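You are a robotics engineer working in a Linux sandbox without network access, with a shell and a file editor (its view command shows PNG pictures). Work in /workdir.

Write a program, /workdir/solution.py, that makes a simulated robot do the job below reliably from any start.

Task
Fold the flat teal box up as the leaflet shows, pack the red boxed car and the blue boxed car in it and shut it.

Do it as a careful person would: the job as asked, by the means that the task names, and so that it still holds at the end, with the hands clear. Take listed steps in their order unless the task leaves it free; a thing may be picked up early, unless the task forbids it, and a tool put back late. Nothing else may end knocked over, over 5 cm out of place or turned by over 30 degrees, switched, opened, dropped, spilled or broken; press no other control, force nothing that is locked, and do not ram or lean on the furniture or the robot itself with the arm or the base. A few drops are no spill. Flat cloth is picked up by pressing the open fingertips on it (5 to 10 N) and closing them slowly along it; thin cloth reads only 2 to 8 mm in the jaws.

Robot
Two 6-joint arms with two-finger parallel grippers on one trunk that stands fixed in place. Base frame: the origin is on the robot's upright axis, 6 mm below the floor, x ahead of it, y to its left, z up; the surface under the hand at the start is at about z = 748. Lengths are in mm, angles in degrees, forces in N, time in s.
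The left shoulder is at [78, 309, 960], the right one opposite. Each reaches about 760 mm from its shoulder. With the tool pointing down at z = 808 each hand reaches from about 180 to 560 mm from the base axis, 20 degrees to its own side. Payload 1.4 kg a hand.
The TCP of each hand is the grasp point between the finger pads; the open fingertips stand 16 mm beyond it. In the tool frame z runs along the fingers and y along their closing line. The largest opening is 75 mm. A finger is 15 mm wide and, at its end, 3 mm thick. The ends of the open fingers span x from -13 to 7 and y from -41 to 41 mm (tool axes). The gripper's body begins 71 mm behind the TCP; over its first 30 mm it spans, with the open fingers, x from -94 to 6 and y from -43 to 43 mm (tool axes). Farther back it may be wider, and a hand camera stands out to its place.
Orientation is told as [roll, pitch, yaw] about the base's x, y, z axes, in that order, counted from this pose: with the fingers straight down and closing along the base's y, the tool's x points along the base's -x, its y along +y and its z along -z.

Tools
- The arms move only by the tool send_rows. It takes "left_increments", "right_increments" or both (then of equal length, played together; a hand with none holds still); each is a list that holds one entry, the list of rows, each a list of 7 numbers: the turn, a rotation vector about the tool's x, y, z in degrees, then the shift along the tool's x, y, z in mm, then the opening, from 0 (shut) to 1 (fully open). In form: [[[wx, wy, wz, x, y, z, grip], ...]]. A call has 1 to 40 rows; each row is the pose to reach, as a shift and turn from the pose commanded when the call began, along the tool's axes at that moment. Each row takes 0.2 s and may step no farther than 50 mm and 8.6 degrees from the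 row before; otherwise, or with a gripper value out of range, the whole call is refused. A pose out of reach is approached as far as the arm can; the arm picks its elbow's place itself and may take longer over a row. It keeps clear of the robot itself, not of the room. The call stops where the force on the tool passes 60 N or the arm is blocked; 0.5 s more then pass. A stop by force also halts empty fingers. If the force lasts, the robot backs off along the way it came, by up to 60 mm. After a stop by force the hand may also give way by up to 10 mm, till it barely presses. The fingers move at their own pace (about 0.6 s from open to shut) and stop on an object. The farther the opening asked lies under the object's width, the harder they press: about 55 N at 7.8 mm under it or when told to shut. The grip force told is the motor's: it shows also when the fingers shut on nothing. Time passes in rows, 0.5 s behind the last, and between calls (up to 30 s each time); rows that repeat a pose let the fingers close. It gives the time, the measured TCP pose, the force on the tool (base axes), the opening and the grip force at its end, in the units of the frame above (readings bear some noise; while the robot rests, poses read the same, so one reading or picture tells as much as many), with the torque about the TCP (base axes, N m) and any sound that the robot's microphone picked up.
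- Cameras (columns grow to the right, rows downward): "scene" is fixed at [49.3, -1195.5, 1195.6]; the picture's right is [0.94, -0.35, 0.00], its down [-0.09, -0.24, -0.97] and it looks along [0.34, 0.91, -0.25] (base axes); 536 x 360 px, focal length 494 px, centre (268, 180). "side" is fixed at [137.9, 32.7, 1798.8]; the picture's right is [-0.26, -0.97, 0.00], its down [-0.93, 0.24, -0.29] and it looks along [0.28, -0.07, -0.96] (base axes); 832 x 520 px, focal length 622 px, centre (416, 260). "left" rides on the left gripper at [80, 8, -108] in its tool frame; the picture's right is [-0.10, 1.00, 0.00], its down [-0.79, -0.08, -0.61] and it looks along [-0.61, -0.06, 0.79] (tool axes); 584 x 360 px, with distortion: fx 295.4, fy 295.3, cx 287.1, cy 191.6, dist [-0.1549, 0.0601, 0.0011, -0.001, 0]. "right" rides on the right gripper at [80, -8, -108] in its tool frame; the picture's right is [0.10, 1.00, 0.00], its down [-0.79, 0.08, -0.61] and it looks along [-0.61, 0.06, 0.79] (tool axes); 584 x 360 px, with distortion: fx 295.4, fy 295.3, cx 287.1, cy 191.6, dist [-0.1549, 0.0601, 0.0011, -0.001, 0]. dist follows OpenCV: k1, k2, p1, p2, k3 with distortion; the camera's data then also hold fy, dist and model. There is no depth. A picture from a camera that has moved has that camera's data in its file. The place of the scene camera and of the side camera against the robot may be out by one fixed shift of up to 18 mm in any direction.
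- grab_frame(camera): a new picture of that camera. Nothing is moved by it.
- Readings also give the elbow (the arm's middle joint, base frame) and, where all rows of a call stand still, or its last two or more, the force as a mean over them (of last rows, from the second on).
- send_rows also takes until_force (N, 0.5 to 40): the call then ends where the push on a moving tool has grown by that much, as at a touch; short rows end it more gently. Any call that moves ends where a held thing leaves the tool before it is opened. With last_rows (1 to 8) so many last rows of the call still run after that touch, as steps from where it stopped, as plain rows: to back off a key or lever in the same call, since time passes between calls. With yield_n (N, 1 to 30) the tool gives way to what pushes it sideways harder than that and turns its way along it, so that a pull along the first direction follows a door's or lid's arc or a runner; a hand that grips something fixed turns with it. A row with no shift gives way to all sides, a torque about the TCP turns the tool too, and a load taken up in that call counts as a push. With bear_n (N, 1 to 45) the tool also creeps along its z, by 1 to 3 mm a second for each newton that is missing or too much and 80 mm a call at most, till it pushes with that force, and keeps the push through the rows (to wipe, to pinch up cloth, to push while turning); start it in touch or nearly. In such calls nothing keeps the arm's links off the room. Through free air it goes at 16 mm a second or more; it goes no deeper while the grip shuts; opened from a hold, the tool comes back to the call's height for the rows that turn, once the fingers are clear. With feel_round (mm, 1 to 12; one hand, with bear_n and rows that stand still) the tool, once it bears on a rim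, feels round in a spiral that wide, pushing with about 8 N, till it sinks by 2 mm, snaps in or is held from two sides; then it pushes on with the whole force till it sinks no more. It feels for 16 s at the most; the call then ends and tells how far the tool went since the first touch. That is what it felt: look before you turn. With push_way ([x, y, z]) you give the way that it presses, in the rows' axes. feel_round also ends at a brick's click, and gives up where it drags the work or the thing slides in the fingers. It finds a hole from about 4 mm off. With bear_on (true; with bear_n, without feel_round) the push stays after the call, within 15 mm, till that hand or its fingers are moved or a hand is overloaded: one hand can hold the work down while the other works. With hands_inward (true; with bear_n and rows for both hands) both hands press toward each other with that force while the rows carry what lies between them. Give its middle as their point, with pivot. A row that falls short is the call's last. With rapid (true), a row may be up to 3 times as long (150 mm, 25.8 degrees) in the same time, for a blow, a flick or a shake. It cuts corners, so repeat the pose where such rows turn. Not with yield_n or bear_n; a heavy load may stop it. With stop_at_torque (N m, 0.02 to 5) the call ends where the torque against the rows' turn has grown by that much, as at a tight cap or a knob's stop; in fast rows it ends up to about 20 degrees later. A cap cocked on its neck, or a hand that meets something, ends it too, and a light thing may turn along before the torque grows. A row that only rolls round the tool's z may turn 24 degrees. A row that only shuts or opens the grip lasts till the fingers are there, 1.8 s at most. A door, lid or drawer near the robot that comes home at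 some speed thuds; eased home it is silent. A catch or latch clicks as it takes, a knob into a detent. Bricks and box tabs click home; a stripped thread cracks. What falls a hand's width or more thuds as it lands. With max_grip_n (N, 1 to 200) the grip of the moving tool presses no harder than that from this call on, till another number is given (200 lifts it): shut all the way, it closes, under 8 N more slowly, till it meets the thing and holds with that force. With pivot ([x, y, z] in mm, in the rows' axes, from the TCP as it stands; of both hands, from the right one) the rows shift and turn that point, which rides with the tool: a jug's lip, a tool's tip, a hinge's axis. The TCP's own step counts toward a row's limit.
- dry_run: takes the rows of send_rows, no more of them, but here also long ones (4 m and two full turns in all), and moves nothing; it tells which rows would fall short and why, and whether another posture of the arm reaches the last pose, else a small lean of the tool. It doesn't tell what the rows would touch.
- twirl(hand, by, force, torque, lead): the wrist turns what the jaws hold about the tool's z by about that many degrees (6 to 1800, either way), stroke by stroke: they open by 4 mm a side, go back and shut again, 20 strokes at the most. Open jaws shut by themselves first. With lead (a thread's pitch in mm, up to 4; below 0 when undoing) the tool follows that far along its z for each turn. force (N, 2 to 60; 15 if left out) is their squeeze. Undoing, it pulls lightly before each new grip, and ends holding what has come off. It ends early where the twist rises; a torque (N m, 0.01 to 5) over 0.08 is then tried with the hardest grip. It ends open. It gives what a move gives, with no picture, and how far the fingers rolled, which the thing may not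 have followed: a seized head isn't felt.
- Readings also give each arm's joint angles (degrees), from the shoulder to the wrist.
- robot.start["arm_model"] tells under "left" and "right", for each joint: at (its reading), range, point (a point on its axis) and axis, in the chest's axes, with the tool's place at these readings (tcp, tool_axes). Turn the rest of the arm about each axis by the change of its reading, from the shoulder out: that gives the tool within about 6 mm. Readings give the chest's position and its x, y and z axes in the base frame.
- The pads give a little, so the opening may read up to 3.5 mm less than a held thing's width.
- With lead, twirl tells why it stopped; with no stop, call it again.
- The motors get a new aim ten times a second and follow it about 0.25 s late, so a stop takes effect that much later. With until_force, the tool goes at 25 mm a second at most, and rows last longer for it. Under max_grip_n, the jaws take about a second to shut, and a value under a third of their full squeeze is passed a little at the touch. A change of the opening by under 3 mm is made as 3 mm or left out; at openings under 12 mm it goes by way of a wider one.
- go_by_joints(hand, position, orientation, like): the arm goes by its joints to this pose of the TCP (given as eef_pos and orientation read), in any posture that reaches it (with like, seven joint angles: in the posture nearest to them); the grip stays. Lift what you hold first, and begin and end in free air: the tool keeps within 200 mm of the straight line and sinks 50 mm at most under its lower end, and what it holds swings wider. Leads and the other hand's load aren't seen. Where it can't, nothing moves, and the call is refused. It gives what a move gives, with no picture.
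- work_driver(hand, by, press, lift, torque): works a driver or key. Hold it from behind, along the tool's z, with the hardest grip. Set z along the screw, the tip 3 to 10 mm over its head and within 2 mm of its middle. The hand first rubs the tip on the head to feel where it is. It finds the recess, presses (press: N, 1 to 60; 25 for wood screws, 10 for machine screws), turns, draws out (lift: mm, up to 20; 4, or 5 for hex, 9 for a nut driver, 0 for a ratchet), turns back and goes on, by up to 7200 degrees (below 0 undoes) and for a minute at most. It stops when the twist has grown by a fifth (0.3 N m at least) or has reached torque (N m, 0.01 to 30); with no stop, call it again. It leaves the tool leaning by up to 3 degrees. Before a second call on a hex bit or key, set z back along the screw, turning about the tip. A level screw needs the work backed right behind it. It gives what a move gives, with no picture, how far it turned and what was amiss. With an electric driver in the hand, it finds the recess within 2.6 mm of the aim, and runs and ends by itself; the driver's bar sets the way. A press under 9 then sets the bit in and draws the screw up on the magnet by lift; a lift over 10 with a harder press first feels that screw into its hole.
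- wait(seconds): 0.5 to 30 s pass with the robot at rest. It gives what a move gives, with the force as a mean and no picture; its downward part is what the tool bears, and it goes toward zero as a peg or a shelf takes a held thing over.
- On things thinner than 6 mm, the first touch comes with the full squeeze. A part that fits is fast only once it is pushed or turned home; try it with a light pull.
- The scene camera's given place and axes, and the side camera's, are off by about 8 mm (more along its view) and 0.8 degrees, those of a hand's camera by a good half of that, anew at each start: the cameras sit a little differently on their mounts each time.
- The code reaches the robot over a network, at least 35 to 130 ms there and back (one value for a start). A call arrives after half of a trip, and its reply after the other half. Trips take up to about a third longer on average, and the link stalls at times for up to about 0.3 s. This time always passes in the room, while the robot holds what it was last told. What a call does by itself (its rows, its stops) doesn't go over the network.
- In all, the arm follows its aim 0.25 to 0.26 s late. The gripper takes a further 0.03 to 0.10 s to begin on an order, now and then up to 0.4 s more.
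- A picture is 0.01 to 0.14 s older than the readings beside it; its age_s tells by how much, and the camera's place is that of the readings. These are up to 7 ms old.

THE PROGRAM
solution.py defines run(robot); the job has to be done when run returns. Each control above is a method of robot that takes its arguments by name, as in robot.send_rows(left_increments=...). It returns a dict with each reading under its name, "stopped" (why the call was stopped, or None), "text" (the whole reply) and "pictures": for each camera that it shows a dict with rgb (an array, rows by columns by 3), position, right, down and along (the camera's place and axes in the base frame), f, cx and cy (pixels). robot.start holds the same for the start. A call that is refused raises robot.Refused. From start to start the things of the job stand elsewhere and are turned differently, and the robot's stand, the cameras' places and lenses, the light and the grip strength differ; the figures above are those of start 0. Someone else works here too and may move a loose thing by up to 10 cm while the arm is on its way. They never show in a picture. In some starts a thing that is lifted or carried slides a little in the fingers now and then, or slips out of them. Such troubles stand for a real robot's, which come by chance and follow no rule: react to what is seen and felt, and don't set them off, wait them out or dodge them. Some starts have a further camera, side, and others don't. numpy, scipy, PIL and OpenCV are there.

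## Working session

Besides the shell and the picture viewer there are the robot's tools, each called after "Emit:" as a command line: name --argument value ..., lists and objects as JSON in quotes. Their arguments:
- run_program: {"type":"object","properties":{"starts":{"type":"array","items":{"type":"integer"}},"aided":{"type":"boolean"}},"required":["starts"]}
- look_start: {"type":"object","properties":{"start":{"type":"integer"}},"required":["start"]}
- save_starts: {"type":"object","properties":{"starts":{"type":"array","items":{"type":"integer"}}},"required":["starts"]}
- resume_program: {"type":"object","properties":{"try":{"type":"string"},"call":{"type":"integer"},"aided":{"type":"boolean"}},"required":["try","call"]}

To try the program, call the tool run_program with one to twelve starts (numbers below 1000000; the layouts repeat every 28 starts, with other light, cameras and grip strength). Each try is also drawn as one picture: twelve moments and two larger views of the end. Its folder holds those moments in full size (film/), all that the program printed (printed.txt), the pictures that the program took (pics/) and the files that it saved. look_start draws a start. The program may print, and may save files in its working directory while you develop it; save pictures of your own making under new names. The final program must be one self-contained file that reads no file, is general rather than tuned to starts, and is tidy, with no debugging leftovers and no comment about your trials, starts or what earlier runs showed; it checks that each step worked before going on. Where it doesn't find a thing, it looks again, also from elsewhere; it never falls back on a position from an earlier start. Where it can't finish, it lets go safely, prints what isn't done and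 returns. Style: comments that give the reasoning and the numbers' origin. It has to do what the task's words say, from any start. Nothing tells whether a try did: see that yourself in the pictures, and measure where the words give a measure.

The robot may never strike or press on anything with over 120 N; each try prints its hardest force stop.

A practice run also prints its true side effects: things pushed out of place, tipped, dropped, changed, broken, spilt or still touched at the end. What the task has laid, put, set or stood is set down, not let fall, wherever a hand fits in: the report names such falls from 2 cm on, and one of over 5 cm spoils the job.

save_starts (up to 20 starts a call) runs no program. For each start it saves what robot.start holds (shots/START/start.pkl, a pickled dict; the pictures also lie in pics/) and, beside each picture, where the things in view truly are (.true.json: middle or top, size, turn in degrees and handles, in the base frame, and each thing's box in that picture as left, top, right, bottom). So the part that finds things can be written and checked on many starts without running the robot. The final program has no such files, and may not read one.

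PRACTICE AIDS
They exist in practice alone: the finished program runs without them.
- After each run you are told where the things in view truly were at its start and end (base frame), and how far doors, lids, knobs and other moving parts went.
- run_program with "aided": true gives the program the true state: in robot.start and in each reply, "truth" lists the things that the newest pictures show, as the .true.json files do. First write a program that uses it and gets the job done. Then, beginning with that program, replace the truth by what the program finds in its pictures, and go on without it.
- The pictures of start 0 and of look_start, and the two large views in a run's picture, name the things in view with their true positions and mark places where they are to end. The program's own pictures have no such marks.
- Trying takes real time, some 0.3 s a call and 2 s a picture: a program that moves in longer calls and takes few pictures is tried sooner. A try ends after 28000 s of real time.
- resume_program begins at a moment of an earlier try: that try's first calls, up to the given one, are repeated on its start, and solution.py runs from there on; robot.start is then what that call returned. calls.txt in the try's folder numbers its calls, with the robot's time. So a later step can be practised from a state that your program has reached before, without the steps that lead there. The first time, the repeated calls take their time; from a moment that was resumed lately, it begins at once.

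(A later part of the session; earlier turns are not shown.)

View /workdir/v/side0.png

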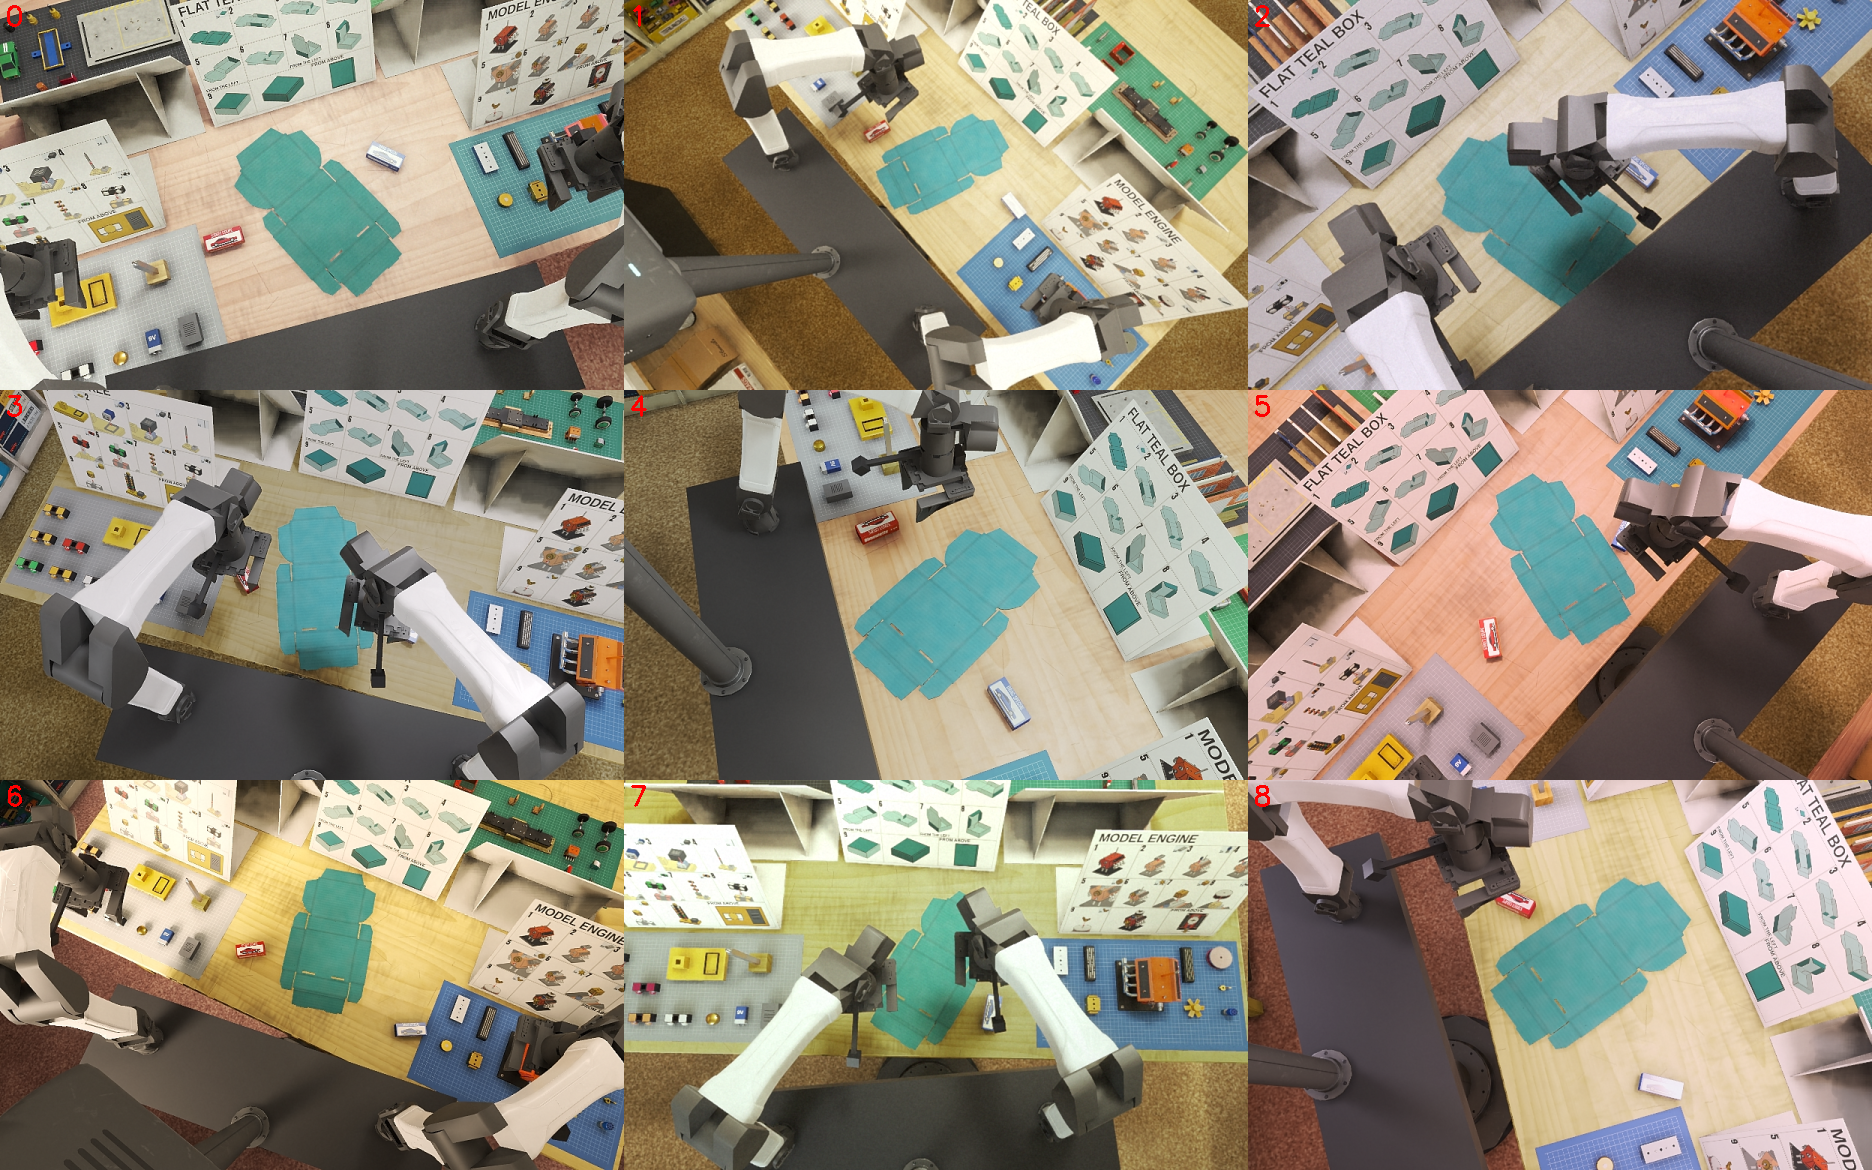

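View /workdir/v/scene0.png

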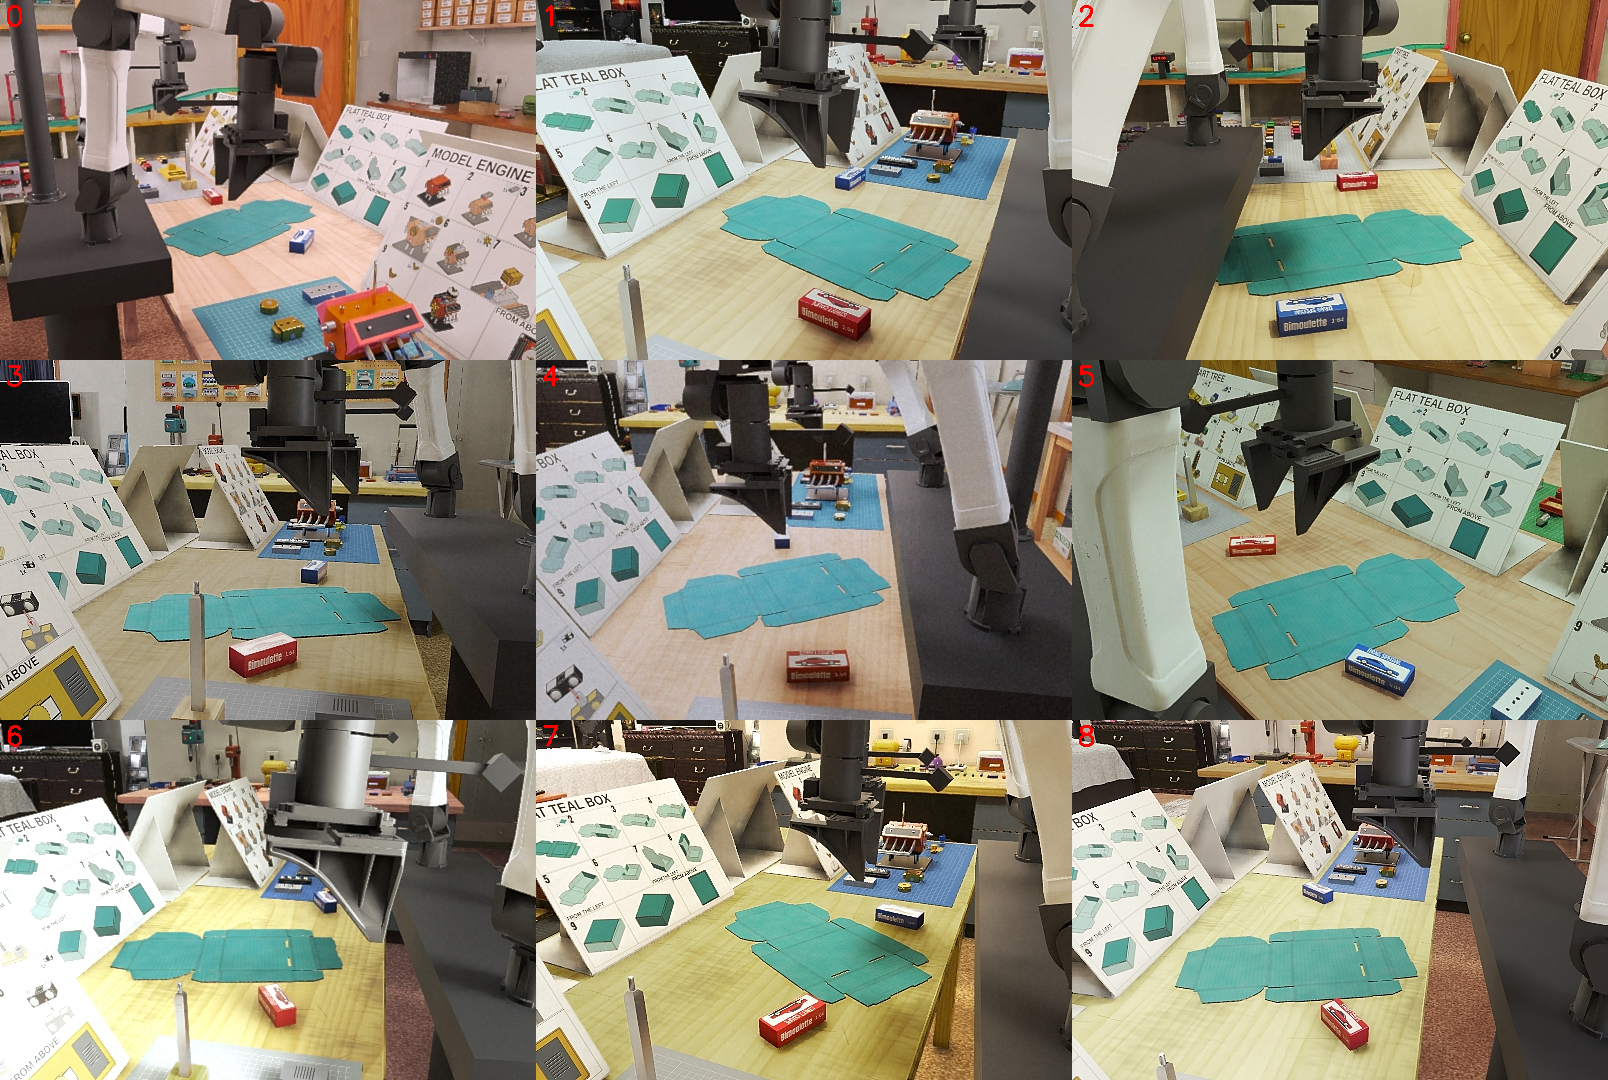

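```bash
cd /workdir; cat > tab.py <<'E'
import pickle, json, glob, numpy as np
parts={}
for s in range(28):
    d=pickle.load(open(f'shots/{s}/start.pkl','rb'))
    th={}
    for f in glob.glob(f'shots/{s}/pics/*.true.json'):
        for t in json.load(open(f))['things']:
            th[(t['name'],tuple(t.get('centre',t.get('top'))))]=t
    b=[t for (n,c),t in th.items() if n=='flat teal box'][0]
    cars=[t for (n,c),t in th.items() if n=='boxed car']
    print(s,'side' in d['pictures'],b['centre'],int(b['yaw']+90),'|',[([int(x) for x in c['centre'][:2]],[int(x) for x in c['size']],int(c['yaw'])) for c in cars])
    a=np.radians(b['yaw']+90); R=np.array([[np.cos(a),np.sin(a)],[-np.sin(a),np.cos(a)]])
    for (n,c),t in th.items():
        if n.startswith('flat teal box '):
            for k in ('centre','top','pivot','handles'):
                if k in t:
                    p=np.ravel(t[k])[:3]-b['centre']
                    parts.setdefault((n[14:],k),[]).append([*(R@p[:2]),p[2]])
for k,v in sorted(parts.items()): print(k,len(v),np.round(np.mean(v,0),1),np.round(np.std(v,0),1))
E
python3 tab.py
python3 -c "
import pickle, numpy as np, cv2
d=pickle.load(open('shots/2/start.pkl','rb'))
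im=d['pictures']['side']['rgb'][:,:,::-1]
cv2.imwrite('v/a.png',cv2.resize(im[0:260,0:340],None,fx=4,fy=4,interpolation=cv2.INTER_CUBIC))
"
```

```text
0 True [366.0, -64.0, 747.0] 28 | [([387, 179], [85, 35, 27], -87), ([489, -230], [85, 35, 27], -131)]
1 True [365.0, 24.0, 739.0] -16 | [([324, 232], [83, 35, 26], -9), ([481, -252], [83, 35, 26], -96)]
2 True [280.0, 84.0, 733.0] 16 | [([374, 375], [86, 36, 30], -167), ([282, -123], [86, 36, 30], -169)]
3 True [362.0, 52.0, 741.0] 17 | [([386, 266], [83, 35, 30], -136), ([335, -150], [83, 35, 30], 76)]
4 True [339.0, 36.0, 736.0] 29 | [([287, 291], [91, 38, 28], -170), ([424, -173], [91, 38, 28], -78)]
5 True [419.0, -65.0, 744.0] -15 | [([456, 181], [93, 39, 26], -36), ([394, -236], [93, 39, 26], -73)]
6 True [438.0, -33.0, 737.0] 7 | [([379, 178], [79, 33, 29], -63), ([303, -311], [79, 33, 29], -69)]
7 True [393.0, -36.0, 733.0] -36 | [([394, 193], [91, 38, 28], 61), ([303, -206], [91, 38, 28], 164)]
8 True [438.0, 54.0, 739.0] 16 | [([377, 239], [80, 34, 30], 134), ([518, -223], [80, 34, 30], -34)]
9 True [420.0, 21.0, 739.0] 15 | [([446, 237], [81, 34, 27], 171), ([377, -180], [81, 34, 27], 25)]
10 True [437.0, 51.0, 733.0] 21 | [([372, 260], [89, 37, 30], 45), ([398, -154], [89, 37, 30], -94)]
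11 True [431.0, 50.0, 746.0] 13 | [([522, 270], [91, 38, 28], 51), ([559, -209], [91, 38, 28], 80)]
12 True [339.0, -14.0, 735.0] -33 | [([435, 141], [83, 35, 27], 158), ([397, -258], [83, 35, 27], -84)]
13 True [307.0, -11.0, 739.0] 25 | [([397, 241], [82, 34, 29], 119), ([343, -238], [82, 34, 29], 57)]
14 True [494.0, -13.0, 741.0] -76 | [([502, 323], [90, 38, 28], -118), ([311, -27], [90, 38, 28], 141)]
15 True [441.0, 126.0, 743.0] 8 | [([302, 301], [87, 37, 28], -27), ([479, -92], [87, 37, 28], 3)]
16 True [316.0, -48.0, 736.0] -14 | [([474, 129], [93, 39, 26], -169), ([332, -304], [93, 39, 26], 126)]
17 True [339.0, -50.0, 749.0] 6 | [([398, 164], [82, 34, 27], 133), ([265, -247], [82, 34, 27], 58)]
18 True [418.0, 56.0, 733.0] 0 | [([300, 221], [86, 36, 28], 164), ([359, -219], [86, 36, 28], 114)]
19 True [308.0, 77.0, 742.0] 4 | [([415, 380], [93, 39, 30], 46), ([313, -111], [93, 39, 30], 173)]
20 True [401.0, -14.0, 742.0] -8 | [([461, 234], [89, 37, 30], 92), ([426, -188], [89, 37, 30], 161)]
21 True [359.0, 41.0, 740.0] 33 | [([333, 281], [82, 34, 28], -123), ([581, -139], [82, 34, 28], -36)]
22 True [336.0, -84.0, 751.0] 3 | [([271, 186], [81, 34, 26], -84), ([258, -304], [81, 34, 26], 173)]
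23 True [390.0, 33.0, 739.0] 30 | [([359, 291], [93, 39, 27], -158), ([378, -188], [93, 39, 27], -164)]
24 True [347.0, -73.0, 743.0] -17 | [([331, 243], [92, 38, 27], 18), ([345, -285], [92, 38, 27], -118)]
25 True [298.0, 83.0, 738.0] -12 | [([300, 368], [87, 36, 26], -48), ([362, -146], [87, 36, 26], 77)]
26 True [357.0, -22.0, 745.0] 28 | [([457, 216], [91, 38, 30], -52), ([463, -257], [91, 38, 30], -145)]
27 True [352.0, 36.0, 745.0] -19 | [([465, 217], [82, 34, 30], -138), ([365, -216], [82, 34, 30], 68)]
('back wall', 'centre') 22 [90.8 -0.   0. ] [0.4 0.5 0. ]
('back wall', 'pivot') 22 [69.2  0.   0. ] [0.3 0.5 0. ]
('front wall', 'centre') 22 [-90.8  -0.1   0. ] [0.3 0.6 0. ]
('front wall', 'pivot') 22 [-69.  -0.   0.] [0.4 0.6 0. ]
('inner wall', 'centre') 18 [-140.1   -0.3    0. ] [0.4 0.7 0. ]
('inner wall', 'handles') 18 [-1.531e+02 -1.000e-01  0.000e+00] [0.4 0.7 0. ]
('inner wall', 'pivot') 18 [-1.188e+02 -1.000e-01  0.000e+00] [0.4 0.7 0. ]
('inside', 'top') 28 [1.7 0.  1.6] [0.5 0.4 0.5]
('left back ear', 'centre') 18 [90.1 97.9  0. ] [0.6 0.4 0. ]
('left back ear', 'handles') 18 [108.3  89.1   0. ] [0.5 0.6 0. ]
('left back ear', 'pivot') 18 [65.6 98.8  0. ] [0.4 0.3 0. ]
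('left front ear', 'centre') 20 [-92.7  98.    0. ] [0.5 0.7 0. ]
('left front ear', 'handles') 20 [-113.7   89.1    0. ] [0.4 0.7 0. ]
('left front ear', 'pivot') 20 [-65.6  98.8   0. ] [0.5 0.5 0. ]
('left lid wing', 'centre') 8 [179.2  87.8   0. ] [0.5 0.7 0. ]
('left lid wing', 'handles') 8 [188.8  98.8   0. ] [0.6 0.9 0. ]
('left lid wing', 'pivot') 8 [176.3  71.8   0. ] [0.3 0.9 0. ]
('left side', 'centre') 19 [-0.1 98.1  0. ] [0.6 0.3 0. ]
('left side', 'pivot') 19 [-0.1 76.5  0. ] [0.4 0.4 0. ]
('lid', 'centre') 8 [176.4  -0.3   0. ] [0.3 0.7 0. ]
('lid', 'pivot') 8 [ 1.121e+02 -1.000e-01  0.000e+00] [0.3 0.4 0. ]
('lid flap', 'centre') 1 [256.8   0.9   0. ] [0. 0. 0.]
('lid flap', 'handles') 1 [267.3   1.4   0. ] [0. 0. 0.]
('lid flap', 'pivot') 1 [239.4   1.1   0. ] [0. 0. 0.]
('right back ear', 'centre') 14 [ 90.2 -97.9   0. ] [0.6 0.4 0. ]
('right back ear', 'handles') 14 [108.4 -93.7   0. ] [0.6 0.5 0. ]
('right back ear', 'pivot') 14 [ 65.7 -98.9   0. ] [0.6 0.3 0. ]
('right front ear', 'centre') 18 [-92.6 -98.1   0. ] [0.6 0.6 0. ]
('right front ear', 'handles') 18 [-113.5  -93.9    0. ] [0.6 0.7 0. ]
('right front ear', 'pivot') 18 [-65.5 -98.9   0. ] [0.6 0.5 0. ]
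('right lid wing', 'centre') 9 [179.1 -88.1   0. ] [0.5 0.8 0. ]
('right lid wing', 'handles') 9 [188.7 -98.9   0. ] [0.5 0.9 0. ]
('right lid wing', 'pivot') 9 [176.3 -71.9   0. ] [0.6 0.8 0. ]
('right side', 'centre') 15 [  0.2 -98.4   0. ] [0.5 0.3 0. ]
('right side', 'pivot') 15 [  0.2 -76.5   0. ] [0.6 0.3 0. ]
('wall top', 'centre') 19 [-1.156e+02 -1.000e-01  0.000e+00] [0.5 0.6 0. ]
('wall top', 'pivot') 19 [-1.119e+02 -1.000e-01  0.000e+00] [0.5 0.7 0. ]
```

View /workdir/v/a.png

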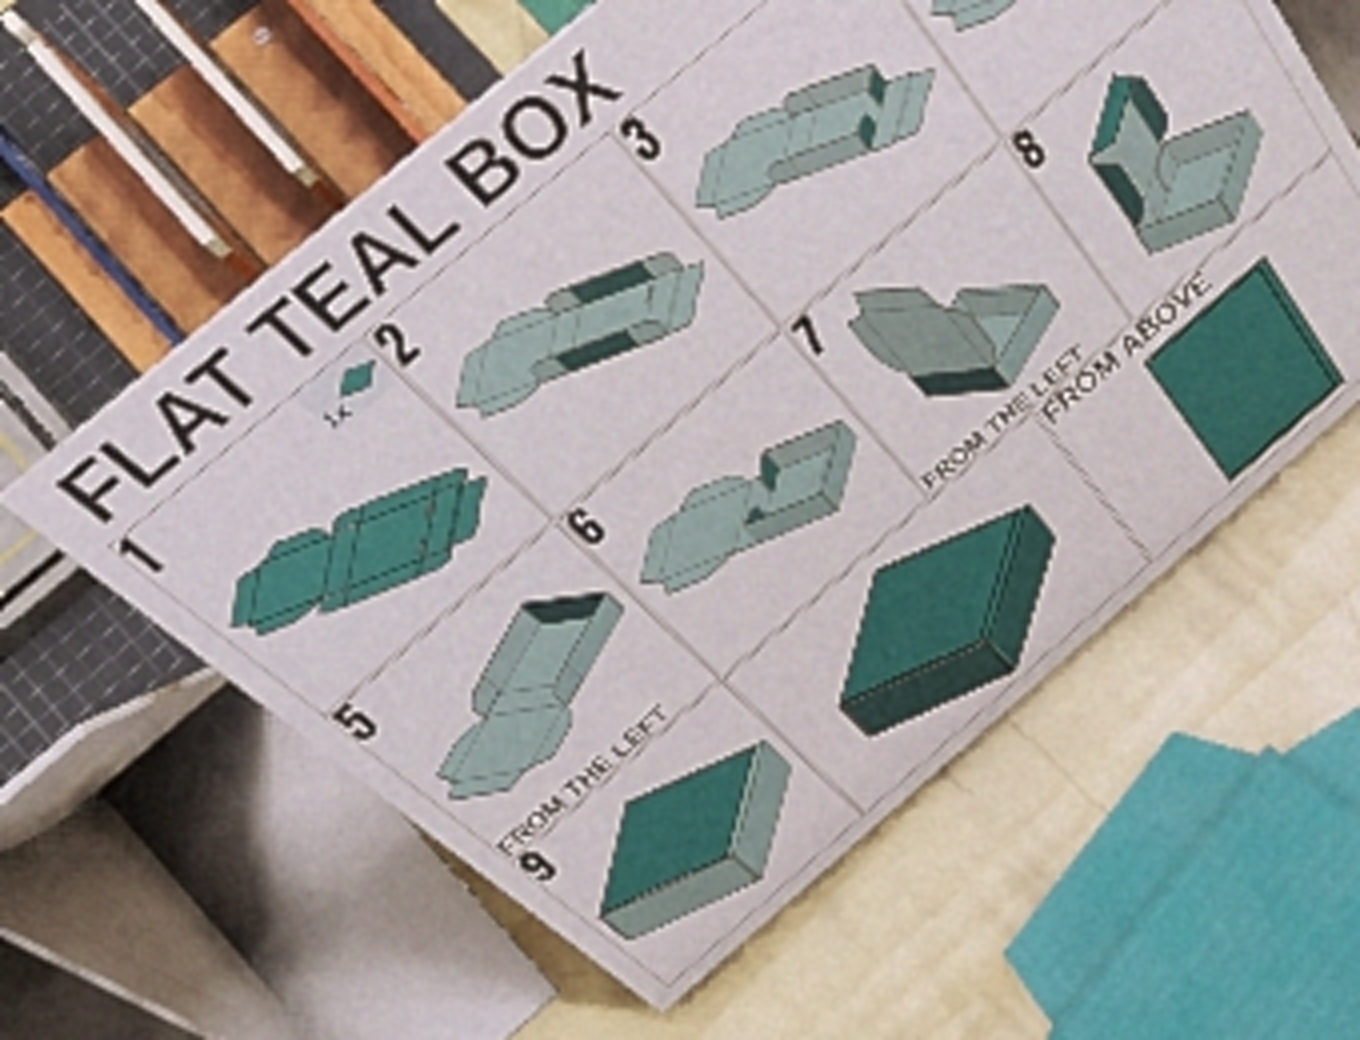

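```bash
cd /workdir; cat > lib0.py <<'E'
import numpy as np, pickle
from scipy.spatial.transform import Rotation as Rot
R0=np.diag([-1.,1,-1])
def rpy(r,p,y): return Rot.from_euler('xyz',[r,p,y],degrees=True).as_matrix()@R0
def torpy(R): return Rot.from_matrix(R@R0).as_euler('xyz',degrees=True)
class Bot:
    def __init__(s,robot):
        s.r=robot; s.last=robot.start; s.log=[]
        s.cmd={h:s.meas(h) for h in('left','right')}
        s.grip={h:s.last[h+'_grip_width']/75 for h in('left','right')}
    def meas(s,h): return np.array(s.last[h+'_eef_pos'],float),rpy(*s.last[h+'_orientation'])
    def rows(s,h,poses):
        p0,R0_=s.cmd[h]
        return [[*map(float,Rot.from_matrix(R0_.T@R).as_rotvec(degrees=True)),*map(float,R0_.T@(p-p0)),float(g)] for p,R,g in poses]
    def move(s,step=30,rstep=7,hold=0,kw={},**t):
        n=1
        for h,(p,R,g) in t.items():
            p0,Ra=s.cmd[h]
            n=max(n,int(np.ceil(np.linalg.norm(np.array(p)-p0)/step)),int(np.ceil(np.degrees(Rot.from_matrix(Ra.T@R).magnitude())/rstep)))
        P={}
        for h,(p,R,g) in t.items():
            p0,Ra=s.cmd[h]; w=Rot.from_matrix(Ra.T@R).as_rotvec()
            P[h]=[(p0+(np.array(p)-p0)*min(1,k/n),Ra@Rot.from_rotvec(w*min(1,k/n)).as_matrix(),g) for k in range(1,n+1+hold)]
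        return s.play(P,**kw)
    def play(s,P,**kw):
        N=len(next(iter(P.values())))
        for i in range(0,N,40):
            s.last=s.r.send_rows(**{h+'_increments':[s.rows(h,q[i:i+40])] for h,q in P.items()},**kw)
            for h,q in P.items():
                p,R,g=q[i:i+40][-1]; s.cmd[h]=(p,R); s.grip[h]=g
            s.log.append({k:v for k,v in s.last.items() if k!='pictures'})
            if s.last['stopped']: print('STOP',s.last['stopped']); break
        return s.last
    def rep(s,h,tag=''):
        p,R=s.meas(h); pc,Rc=s.cmd[h]
        print(tag,h,'t',s.last['t'],'p',p,'err',np.round(p-pc,1),'rerr',np.round(Rot.from_matrix(R@Rc.T).as_rotvec(degrees=True),1),'F',s.last[h+'_ft_force'],'w',s.last[h+'_grip_width'])
E
cat > solution.py <<'E'
import sys; sys.path.insert(0,'/workdir')
from lib0 import *
import os
def run(robot):
    print(os.getcwd(), [a for a in dir(robot) if not a.startswith('_')])
    b=Bot(robot)
    print([t['name'] for t in robot.start['truth']])
    r=b.move(left=([330,200,1000],rpy(0,0,0),1),right=([420,-60,960],rpy(0,-25,0),1))
    print(r['text']); print(list(r), list(r['pictures']))
    b.rep('left');b.rep('right')
    r=robot.grab_frame(camera='right'); print(r['text'],list(r))
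    r=b.move(right=([330,-60,950],rpy(0,20,0),1)); b.rep('right')
    r=robot.grab_frame(camera='right')
    r=b.move(right=([420,-10,880],rpy(0,20,28),1)); b.rep('right')
    r=robot.grab_frame(camera='right')
    r=b.move(right=([300,-100,880],rpy(0,20,28),1)); b.rep('right')
    r=robot.grab_frame(camera='right')
    print([t for t in r['truth'] if 'teal' in t['name']])
    r=b.move(right=([400,-120,960],rpy(0,0,0),1),left=([400,70,1000],rpy(0,-40,-90),1)); b.rep('right');b.rep('left')
    r=robot.grab_frame(camera='left')
    r=robot.grab_frame(camera='scene')
    r=b.move(right=([400,-120,960],rpy(0,0,90),1)); b.rep('right')
    r=robot.grab_frame(camera='left')
    r=robot.grab_frame(camera='scene')
    r=b.move(right=([400,-120,960],rpy(0,0,90),0),hold=4); b.rep('right')
    r=robot.grab_frame(camera='left')
    r=robot.grab_frame(camera='right')
E
```

```text
(no output)
```

Emit:
run_program --starts '[0]' --aided true

```text
start 0: the program ran to its end; ended at 17 s after 17 calls; force stops 0; side effects: none; picture: runs/003_start0/film.png
truly, at the start (base frame, mm): flat teal box middle [366.0, -64.0, 747.0], turned -62.0 degrees; boxed car middle [387.0, 179.0, 760.0], turned -87.0 degrees; flat teal box inside top [367.0, -63.0, 749.0], turned -62.0 degrees; boxed car middle [489.0, -230.0, 760.0], turned -131.0 degrees; square mast middle [350.0, 336.0, 830.0], turned -86.0 degrees; crank pulley middle [318.0, -469.0, 755.0], turned -86.0 degrees; carburetor middle [319.0, -549.0, 758.0], turned -86.0 degrees; start tree base middle [333.0, 505.0, 766.0], turned -86.0 degrees; knurled top nut middle [192.0, 440.0, 757.0], turned -176.0 degrees; block battery middle [207.0, 366.0, 756.0], turned -86.0 degrees; white lamp pod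 middle [182.0, 529.0, 758.0], turned -86.0 degrees; battery cover middle [213.0, 286.0, 759.0], turned -86.0 degrees; intake manifold middle [428.0, -461.0, 758.0], turned -86.0 degrees; finned valve cover middle [429.0, -541.0, 755.0], turned -86.0 degrees; start tree leaflet middle [531.0, 519.0, 879.0], turned -86.0 degrees; flat teal box right front ear middle [330.0, -194.0, 747.0], turned to -0.0 degrees (shut 90.0, open 0.0)
truly, at the end (base frame, mm): flat teal box middle [366.0, -64.0, 747.0], turned -62.0 degrees; boxed car middle [387.0, 179.0, 760.0], turned -87.0 degrees; flat teal box inside top [367.0, -63.0, 749.0], turned -62.0 degrees; boxed car middle [489.0, -230.0, 760.0], turned -131.0 degrees; flat teal box left back ear middle [399.0, 65.0, 747.0], turned to 0.0 degrees (shut 90.0, open 0.0); flat teal box wall top middle [264.0, -119.0, 747.0], turned to -0.0 degrees (shut 90.0, open 0.0); flat teal box left lid wing middle [482.0, 98.0, 747.0], turned to 0.0 degrees (shut 90.0, open 0.0); flat teal box inner wall middle [242.0, -130.0, 747.0], turned to 0.0 degrees (shut 90.0, open 0.0); flat teal box front wall middle [286.0, -107.0, 747.0], turned to -0.0 degrees (shut 90.0, open 0.0); flat teal box left side middle [320.0, 22.0, 747.0], turned to 0.0 degrees (shut 90.0, open 0.0); flat teal box right front ear middle [330.0, -194.0, 747.0], turned to -0.0 degrees (shut 90.0, open 0.0); flat teal box back wall middle [446.0, -22.0, 747.0], turned to -0.0 degrees (shut 90.0, open 0.0); flat teal box lid middle [521.0, 19.0, 747.0], turned to -0.0 degrees (shut 90.0, open 0.0); flat teal box right side middle [412.0, -151.0, 747.0], turned to 0.0 degrees (shut 90.0, open 0.0); flat teal box left front ear middle [238.0, -21.0, 747.0], turned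 to -0.0 degrees (shut 90.0, open 0.0); flat teal box lid flap middle [593.0, 57.0, 747.0], turned to 0.0 degrees (shut 90.0, open 0.0)
truly, parts that move: flat teal box right front ear turns from 90 (shut) to 0 (open) degrees: -0 at the start, -0 to -0 on the way, -0 at the end; flat teal box back wall turns from 90 (shut) to 0 (open) degrees: -0 at the start, -0 to -0 on the way, -0 at the end; flat teal box right back ear turns from 90 (shut) to 0 (open) degrees: 0 at the start, 0 to 0 on the way, 0 at the end; flat teal box right side turns from 90 (shut) to 0 (open) degrees: 0 at the start, 0 to 0 on the way, 0 at the end; flat teal box lid turns from 90 (shut) to 0 (open) degrees: -0 at the start, -0 to -0 on the way, -0 at the end; flat teal box left back ear turns from 90 (shut) to 0 (open) degrees: 0 at the start, 0 to 0 on the way, 0 at the end; flat teal box left side turns from 90 (shut) to 0 (open) degrees: 0 at the start, 0 to 0 on the way, 0 at the end; flat teal box front wall turns from 90 (shut) to 0 (open) degrees: -0 at the start, -0 to -0 on the way, -0 at the end
 inner wall', 'centre': [242.0, -130.0, 747.0], 'handles': [[231.0, -136.0, 747.0]], 'moves': 'turns', 'axis': [-0.47, 0.88, 0.0], 'pivot': [261.0, -120.0, 747.0], 'now': 0.0, 'shut_open': [90.0, 0.0]}, {'name': 'flat teal box wall top', 'centre': [264.0, -119.0, 747.0], 'moves': 'turns', 'axis': [-0.47, 0.88, 0.0], 'pivot': [267.0, -117.0, 747.0], 'now': -0.0, 'shut_open': [90.0, 0.0]}, {'name': 'flat teal box front wall', 'centre': [286.0, -107.0, 747.0], 'moves': 'turns', 'axis': [-0.47, 0.88, 0.0], 'pivot': [305.0, -97.0, 747.0], 'now': -0.0, 'shut_open': [90.0, 0.0]}, {'name': 'flat teal box left front ear', 'centre': [238.0, -21.0, 747.0], 'handles': [[223.0, -39.0, 747.0]], 'moves':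 'turns', 'axis': [-0.47, 0.88, 0.0], 'pivot': [261.0, -8.0, 747.0], 'now': -0.0, 'shut_open': [90.0, 0.0]}, {'name': 'flat teal box right front ear', 'centre': [330.0, -194.0, 747.0], 'handles': [[310.0, -200.0, 747.0]], 'moves': 'turns', 'axis': [-0.47, 0.88, 0.0], 'pivot': [354.0, -182.0, 747.0], 'now': -0.0, 'shut_open': [90.0, 0.0]}, {'name': 'flat teal box left side', 'centre': [320.0, 22.0, 747.0], 'moves': 'turns', 'axis': [0.88, 0.47, 0.0], 'pivot': [330.0, 3.0, 747.0], 'now': 0.0, 'shut_open': [90.0, 0.0]}, {'name': 'flat teal box right side', 'centre': [412.0, -151.0, 747.0], 'moves': 'turns', 'axis': [-0.88, -0.47, 0.0], 'pivot': [402.0, -132.0, 747.0], 'now': 0.0, 'shut_open': [90.0, 0.0]}, {'name': 'flat teal box back wall', 'centre': [446.0, -22.0, 747.0], 'moves': 'turns', 'axis': [0.47, -0.88, 0.0], 'pivot': [427.0, -32.0, 747.0], 'now': -0.0, 'shut_open': [90.0, 0.0]}, {'name': 'flat teal box left back ear', 'centre': [399.0, 65.0, 747.0], 'handles': [[419.0, 65.0, 747.0]], 'moves': 'turns', 'axis': [0.47, -0.88, 0.0], 'pivot': [377.0, 54.0, 747.0], 'now': 0.0, 'shut_open': [90.0, 0.0]}, {'name': 'flat teal box left lid wing', 'centre': [482.0, 98.0, 747.0], 'handles': [[486.0, 112.0, 747.0]], 'moves': 'turns', 'axis': [0.88, 0.47, 0.0], 'pivot': [487.0, 82.0, 747.0], 'now': 0.0, 'shut_open': [90.0, 0.0]}]
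 right t 11.6 p [ 274.4 -147.2 1010.4] err [-125.6  -27.2   50.4] rerr [  3.1 -12.3 -26.5] F [5.6, 1.9, 3.6] w 75.0
 left t 11.6 p [ 399.5   72.3 1000.4] err [-0.5  2.3  0.4] rerr [-0.1 -0.1  0.4] F [-8.4, 2.2, -4.0] w 75.0
 right t 14.8 p [ 275.6 -147.9 1012.1] err [-124.4  -27.9   52.1] rerr [  3.3 -12.4 -27.3] F [1.3, 1.7, 1.6] w 75.0
 right t 16.9 p [ 275.  -148.1 1011.6] err [-125.   -28.1   51.6] rerr [  3.  -12.4 -27.2] F [0.5, 1.0, -0.6] w 0.0
```

```bash
cd /workdir/runs/003_start0; ls . pics film; cut -c1-700 printed.txt | head -50; cat calls.txt | cut -c1-200 | head -20
```

```text
.:
calls.txt
film
film.png
pics
printed.txt
solution.py

film:
00_0s.png
01_0s.png
02_6s.png
03_6s.png
04_12s.png
05_12s.png
06_12s.png
07_12s.png
08_15s.png
09_15s.png
10_17s.png
11_17s.png

pics:
000_left.json
000_left.png
000_right.json
000_right.png
000_scene.json
000_scene.png
000_side.json
000_side.png
002_right.json
002_right.png
005_right.json
005_right.png
007_right.json
007_right.png
009_right.json
009_right.png
012_left.json
012_left.png
013_scene.json
013_scene.png
015_left.json
015_left.png
016_scene.json
016_scene.png
018_left.json
018_left.png
019_right.json
019_right.png
/workdir/runs/003_start0 ['Refused', 'start']
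['flat teal box', 'boxed car', 'flat teal box inside', 'boxed car', 'square mast', 'crank pulley', 'carburetor', 'start tree base', 'knurled top nut', 'block battery', 'white lamp pod', 'battery cover', 'intake manifold', 'finned valve cover', 'start tree leaflet', 'flat teal box right front ear']
t: 3.8
left_eef_pos: [330.4, 202.5, 1000.1]
left_orientation: [0.1, -0.1, -0.1]
left_ft_force: [-5.0, 3.2, -3.1]
left_torque: [-0.01, -0.11, -0.08]
left_grip_width: 75.0
left_finger_force: 0.1
left_joint angles: [17.3, 12.6, 0.0, 86.0, 81.4, 90.1, 17.2]
left_elbow: [133.9, 277.1, 1218.0]
right_eef_pos: [419.5, -61.0, 961.2]
right_orientation: [0.4, -25.0, 0.0]
right_ft_force: [-7.8, -7.2, -4.2]
right_torque: [0.02, 0.05, 0.06]
right_grip_width: 75.0
right_finger_force: 0.1
right_joint angles: [35.9, 24.0, 0.0, 80.1, 55.0, 104.1, 33.2]
right_elbow: [163.1, -225.1, 1201.0]
left joints allow a turn about the tool's z of: [140.0, -100.0]
right joints allow a turn about the tool's z of: [80.0, -160.0]
chest position: [-0.0, 0.0, 960.0]
chest axes: [[1.0, 0.0, 0.0], [0.0, 1.0, 0.0], [0.0, 0.0, 1.0]]
['stopped', 'text', 't', 'left_eef_pos', 'left_orientation', 'left_ft_force', 'left_torque', 'left_grip_width', 'left_finger_force', 'left_joint angles', 'left_elbow', 'right_eef_pos', 'right_orientation', 'right_ft_force', 'right_torque', 'right_grip_width', 'right_finger_force', 'right_joint angles', 'right_elbow', "left joints allow a turn about the tool's z of", "right joints allow a turn about the tool's z of", 'chest position', 'chest axes', 'truth', 'pictures'] []
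 left t 3.8 p [ 330.4  202.5 1000.1] err [0.4 2.5 0.1] rerr [ 0.1 -0.1 -0.1] F [-5.0, 3.2, -3.1] w 75.0
 right t 3.8 p [419.5 -61.  961.2] err [-0.5 -1.   1.2] rerr [ 0.4 -0.   0.2] F [-7.8, -7.2, -4.2] w 75.0
taken ['stopped', 'text', 'taken', 'truth', 'pictures']
 right t 5.6 p [365.7 -52.4 951. ] err [35.7  7.6  1. ] rerr [  1.5 -15.6  -0.2] F [-4.4, -2.4, -2.4] w 75.0
 right t 6.5 p [368.5 -51.1 947.9] err [-51.5 -41.1  67.9] rerr [  5.4 -14.9 -27.1] F [-3.9, -1.8, -3.7] w 75.0
 right t 8.2 p [215.9 -84.7 917. ] err [-84.1  15.3  37. ] rerr [  2.6 -12.5 -26.8] F [6.7, 5.7, 1.5] w 75.0
[{'name': 'flat teal box', 'centre': [366.0, -64.0, 747.0], 'size': [153.0, 138.0, 3.0], 'yaw': -62.0, 'tilt': 0, 'foot_top_z': [746.0, 749.0]}, {'name': 'flat teal box inside', 'top': [367.0, -63.0, 749.0], 'size': [126.0, 101.0], 'yaw': -62.0}, {'name': 'flat teal box inner wall', 'centre': [242.0, -130.0, 747.0], 'handles': [[231.0, -136.0, 747.0]], 'moves': 'turns', 'axis': [-0.47, 0.88, 0.0], 'pivot': [261.0, -120.0, 747.0], 'now': 0.0, 'shut_open': [90.0, 0.0]}, {'name': 'flat teal box wall top', 'centre': [264.0, -119.0, 747.0], 'moves': 'turns', 'axis': [-0.47, 0.88, 0.0], 'pivot': [267.0, -117.0, 747.0], 'now': -0.0, 'shut_open': [90.0, 0.0]}, {'name': 'flat teal box front wall', 'c
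 right t 11.6 p [ 274.4 -147.2 1010.4] err [-125.6  -27.2   50.4] rerr [  3.1 -12.3 -26.5] F [5.6, 1.9, 3.6] w 75.0
 left t 11.6 p [ 399.5   72.3 1000.4] err [-0.5  2.3  0.4] rerr [-0.1 -0.1  0.4] F [-8.4, 2.2, -4.0] w 75.0
 right t 14.8 p [ 275.6 -147.9 1012.1] err [-124.4  -27.9   52.1] rerr [  3.3 -12.4 -27.3] F [1.3, 1.7, 1.6] w 75.0
 right t 16.9 p [ 275.  -148.1 1011.6] err [-125.   -28.1   51.6] rerr [  3.  -12.4 -27.2] F [0.5, 1.0, -0.6] w 0.0
1 3.8 s send_rows
2 3.8 s grab_frame
3 5.6 s send_rows
4 5.7 s grab_frame
5 6.5 s send_rows
6 6.5 s grab_frame
7 8.2 s send_rows
8 8.2 s grab_frame
9 11.6 s send_rows
10 11.6 s grab_frame
11 11.7 s grab_frame
12 14.8 s send_rows
13 14.8 s grab_frame
14 14.9 s grab_frame
15 16.9 s send_rows
16 17.1 s grab_frame
17 17.1 s grab_frame
```

View /workdir/runs/003_start0/film.png

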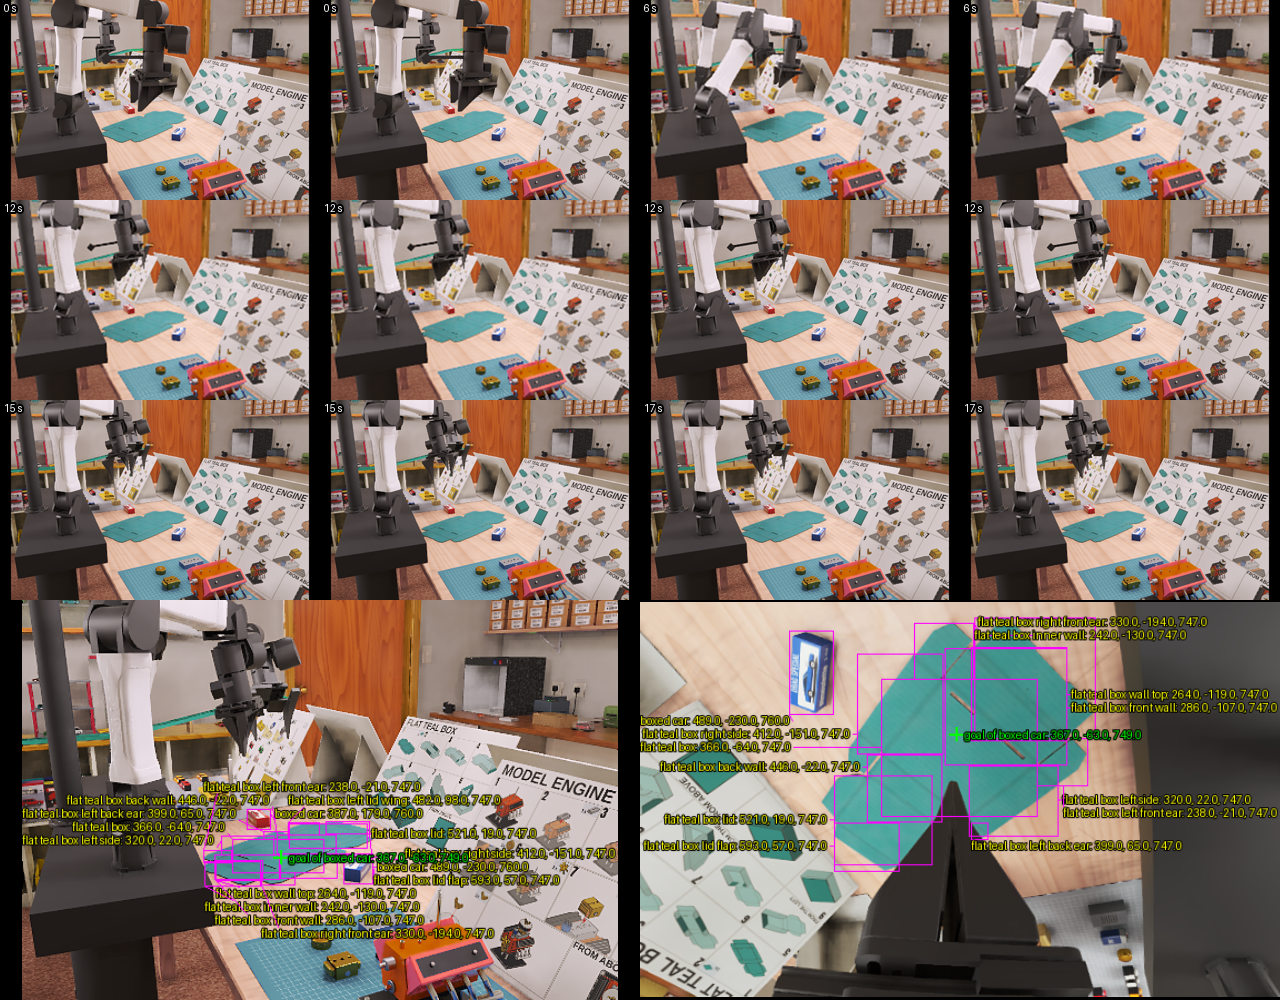

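```bash
cd /workdir; cat > mont.py <<'E'
import sys,cv2,numpy as np
# mont.py out scale cols files...
out,sc,cols=sys.argv[1],float(sys.argv[2]),int(sys.argv[3])
ims=[]
for f in sys.argv[4:]:
    crop=None
    if ':' in f: f,c=f.split(':'); crop=list(map(int,c.split(',')))
    im=cv2.imread(f)
    if crop: im=im[crop[1]:crop[3],crop[0]:crop[2]]
    im=cv2.resize(im,None,fx=sc,fy=sc,interpolation=cv2.INTER_CUBIC if sc>1 else cv2.INTER_AREA)
    cv2.putText(im,f.split('/')[-1][:-4],(3,14),0,0.5,(0,0,255),1); ims.append(im)
H=max(i.shape[0] for i in ims);W=max(i.shape[1] for i in ims)
ims=[cv2.copyMakeBorder(i,0,H-i.shape[0],0,W-i.shape[1],0) for i in ims]
while len(ims)%cols: ims.append(ims[0]*0)
cv2.imwrite(out,np.vstack([np.hstack(ims[i:i+cols]) for i in range(0,len(ims),cols)]))
E
P=runs/003_start0/pics; python3 mont.py v/a.png 1.4 2 $P/002_right.png $P/005_right.png $P/009_right.png $P/012_left.png $P/015_left.png $P/019_right.png
```

```text
(no output)
```

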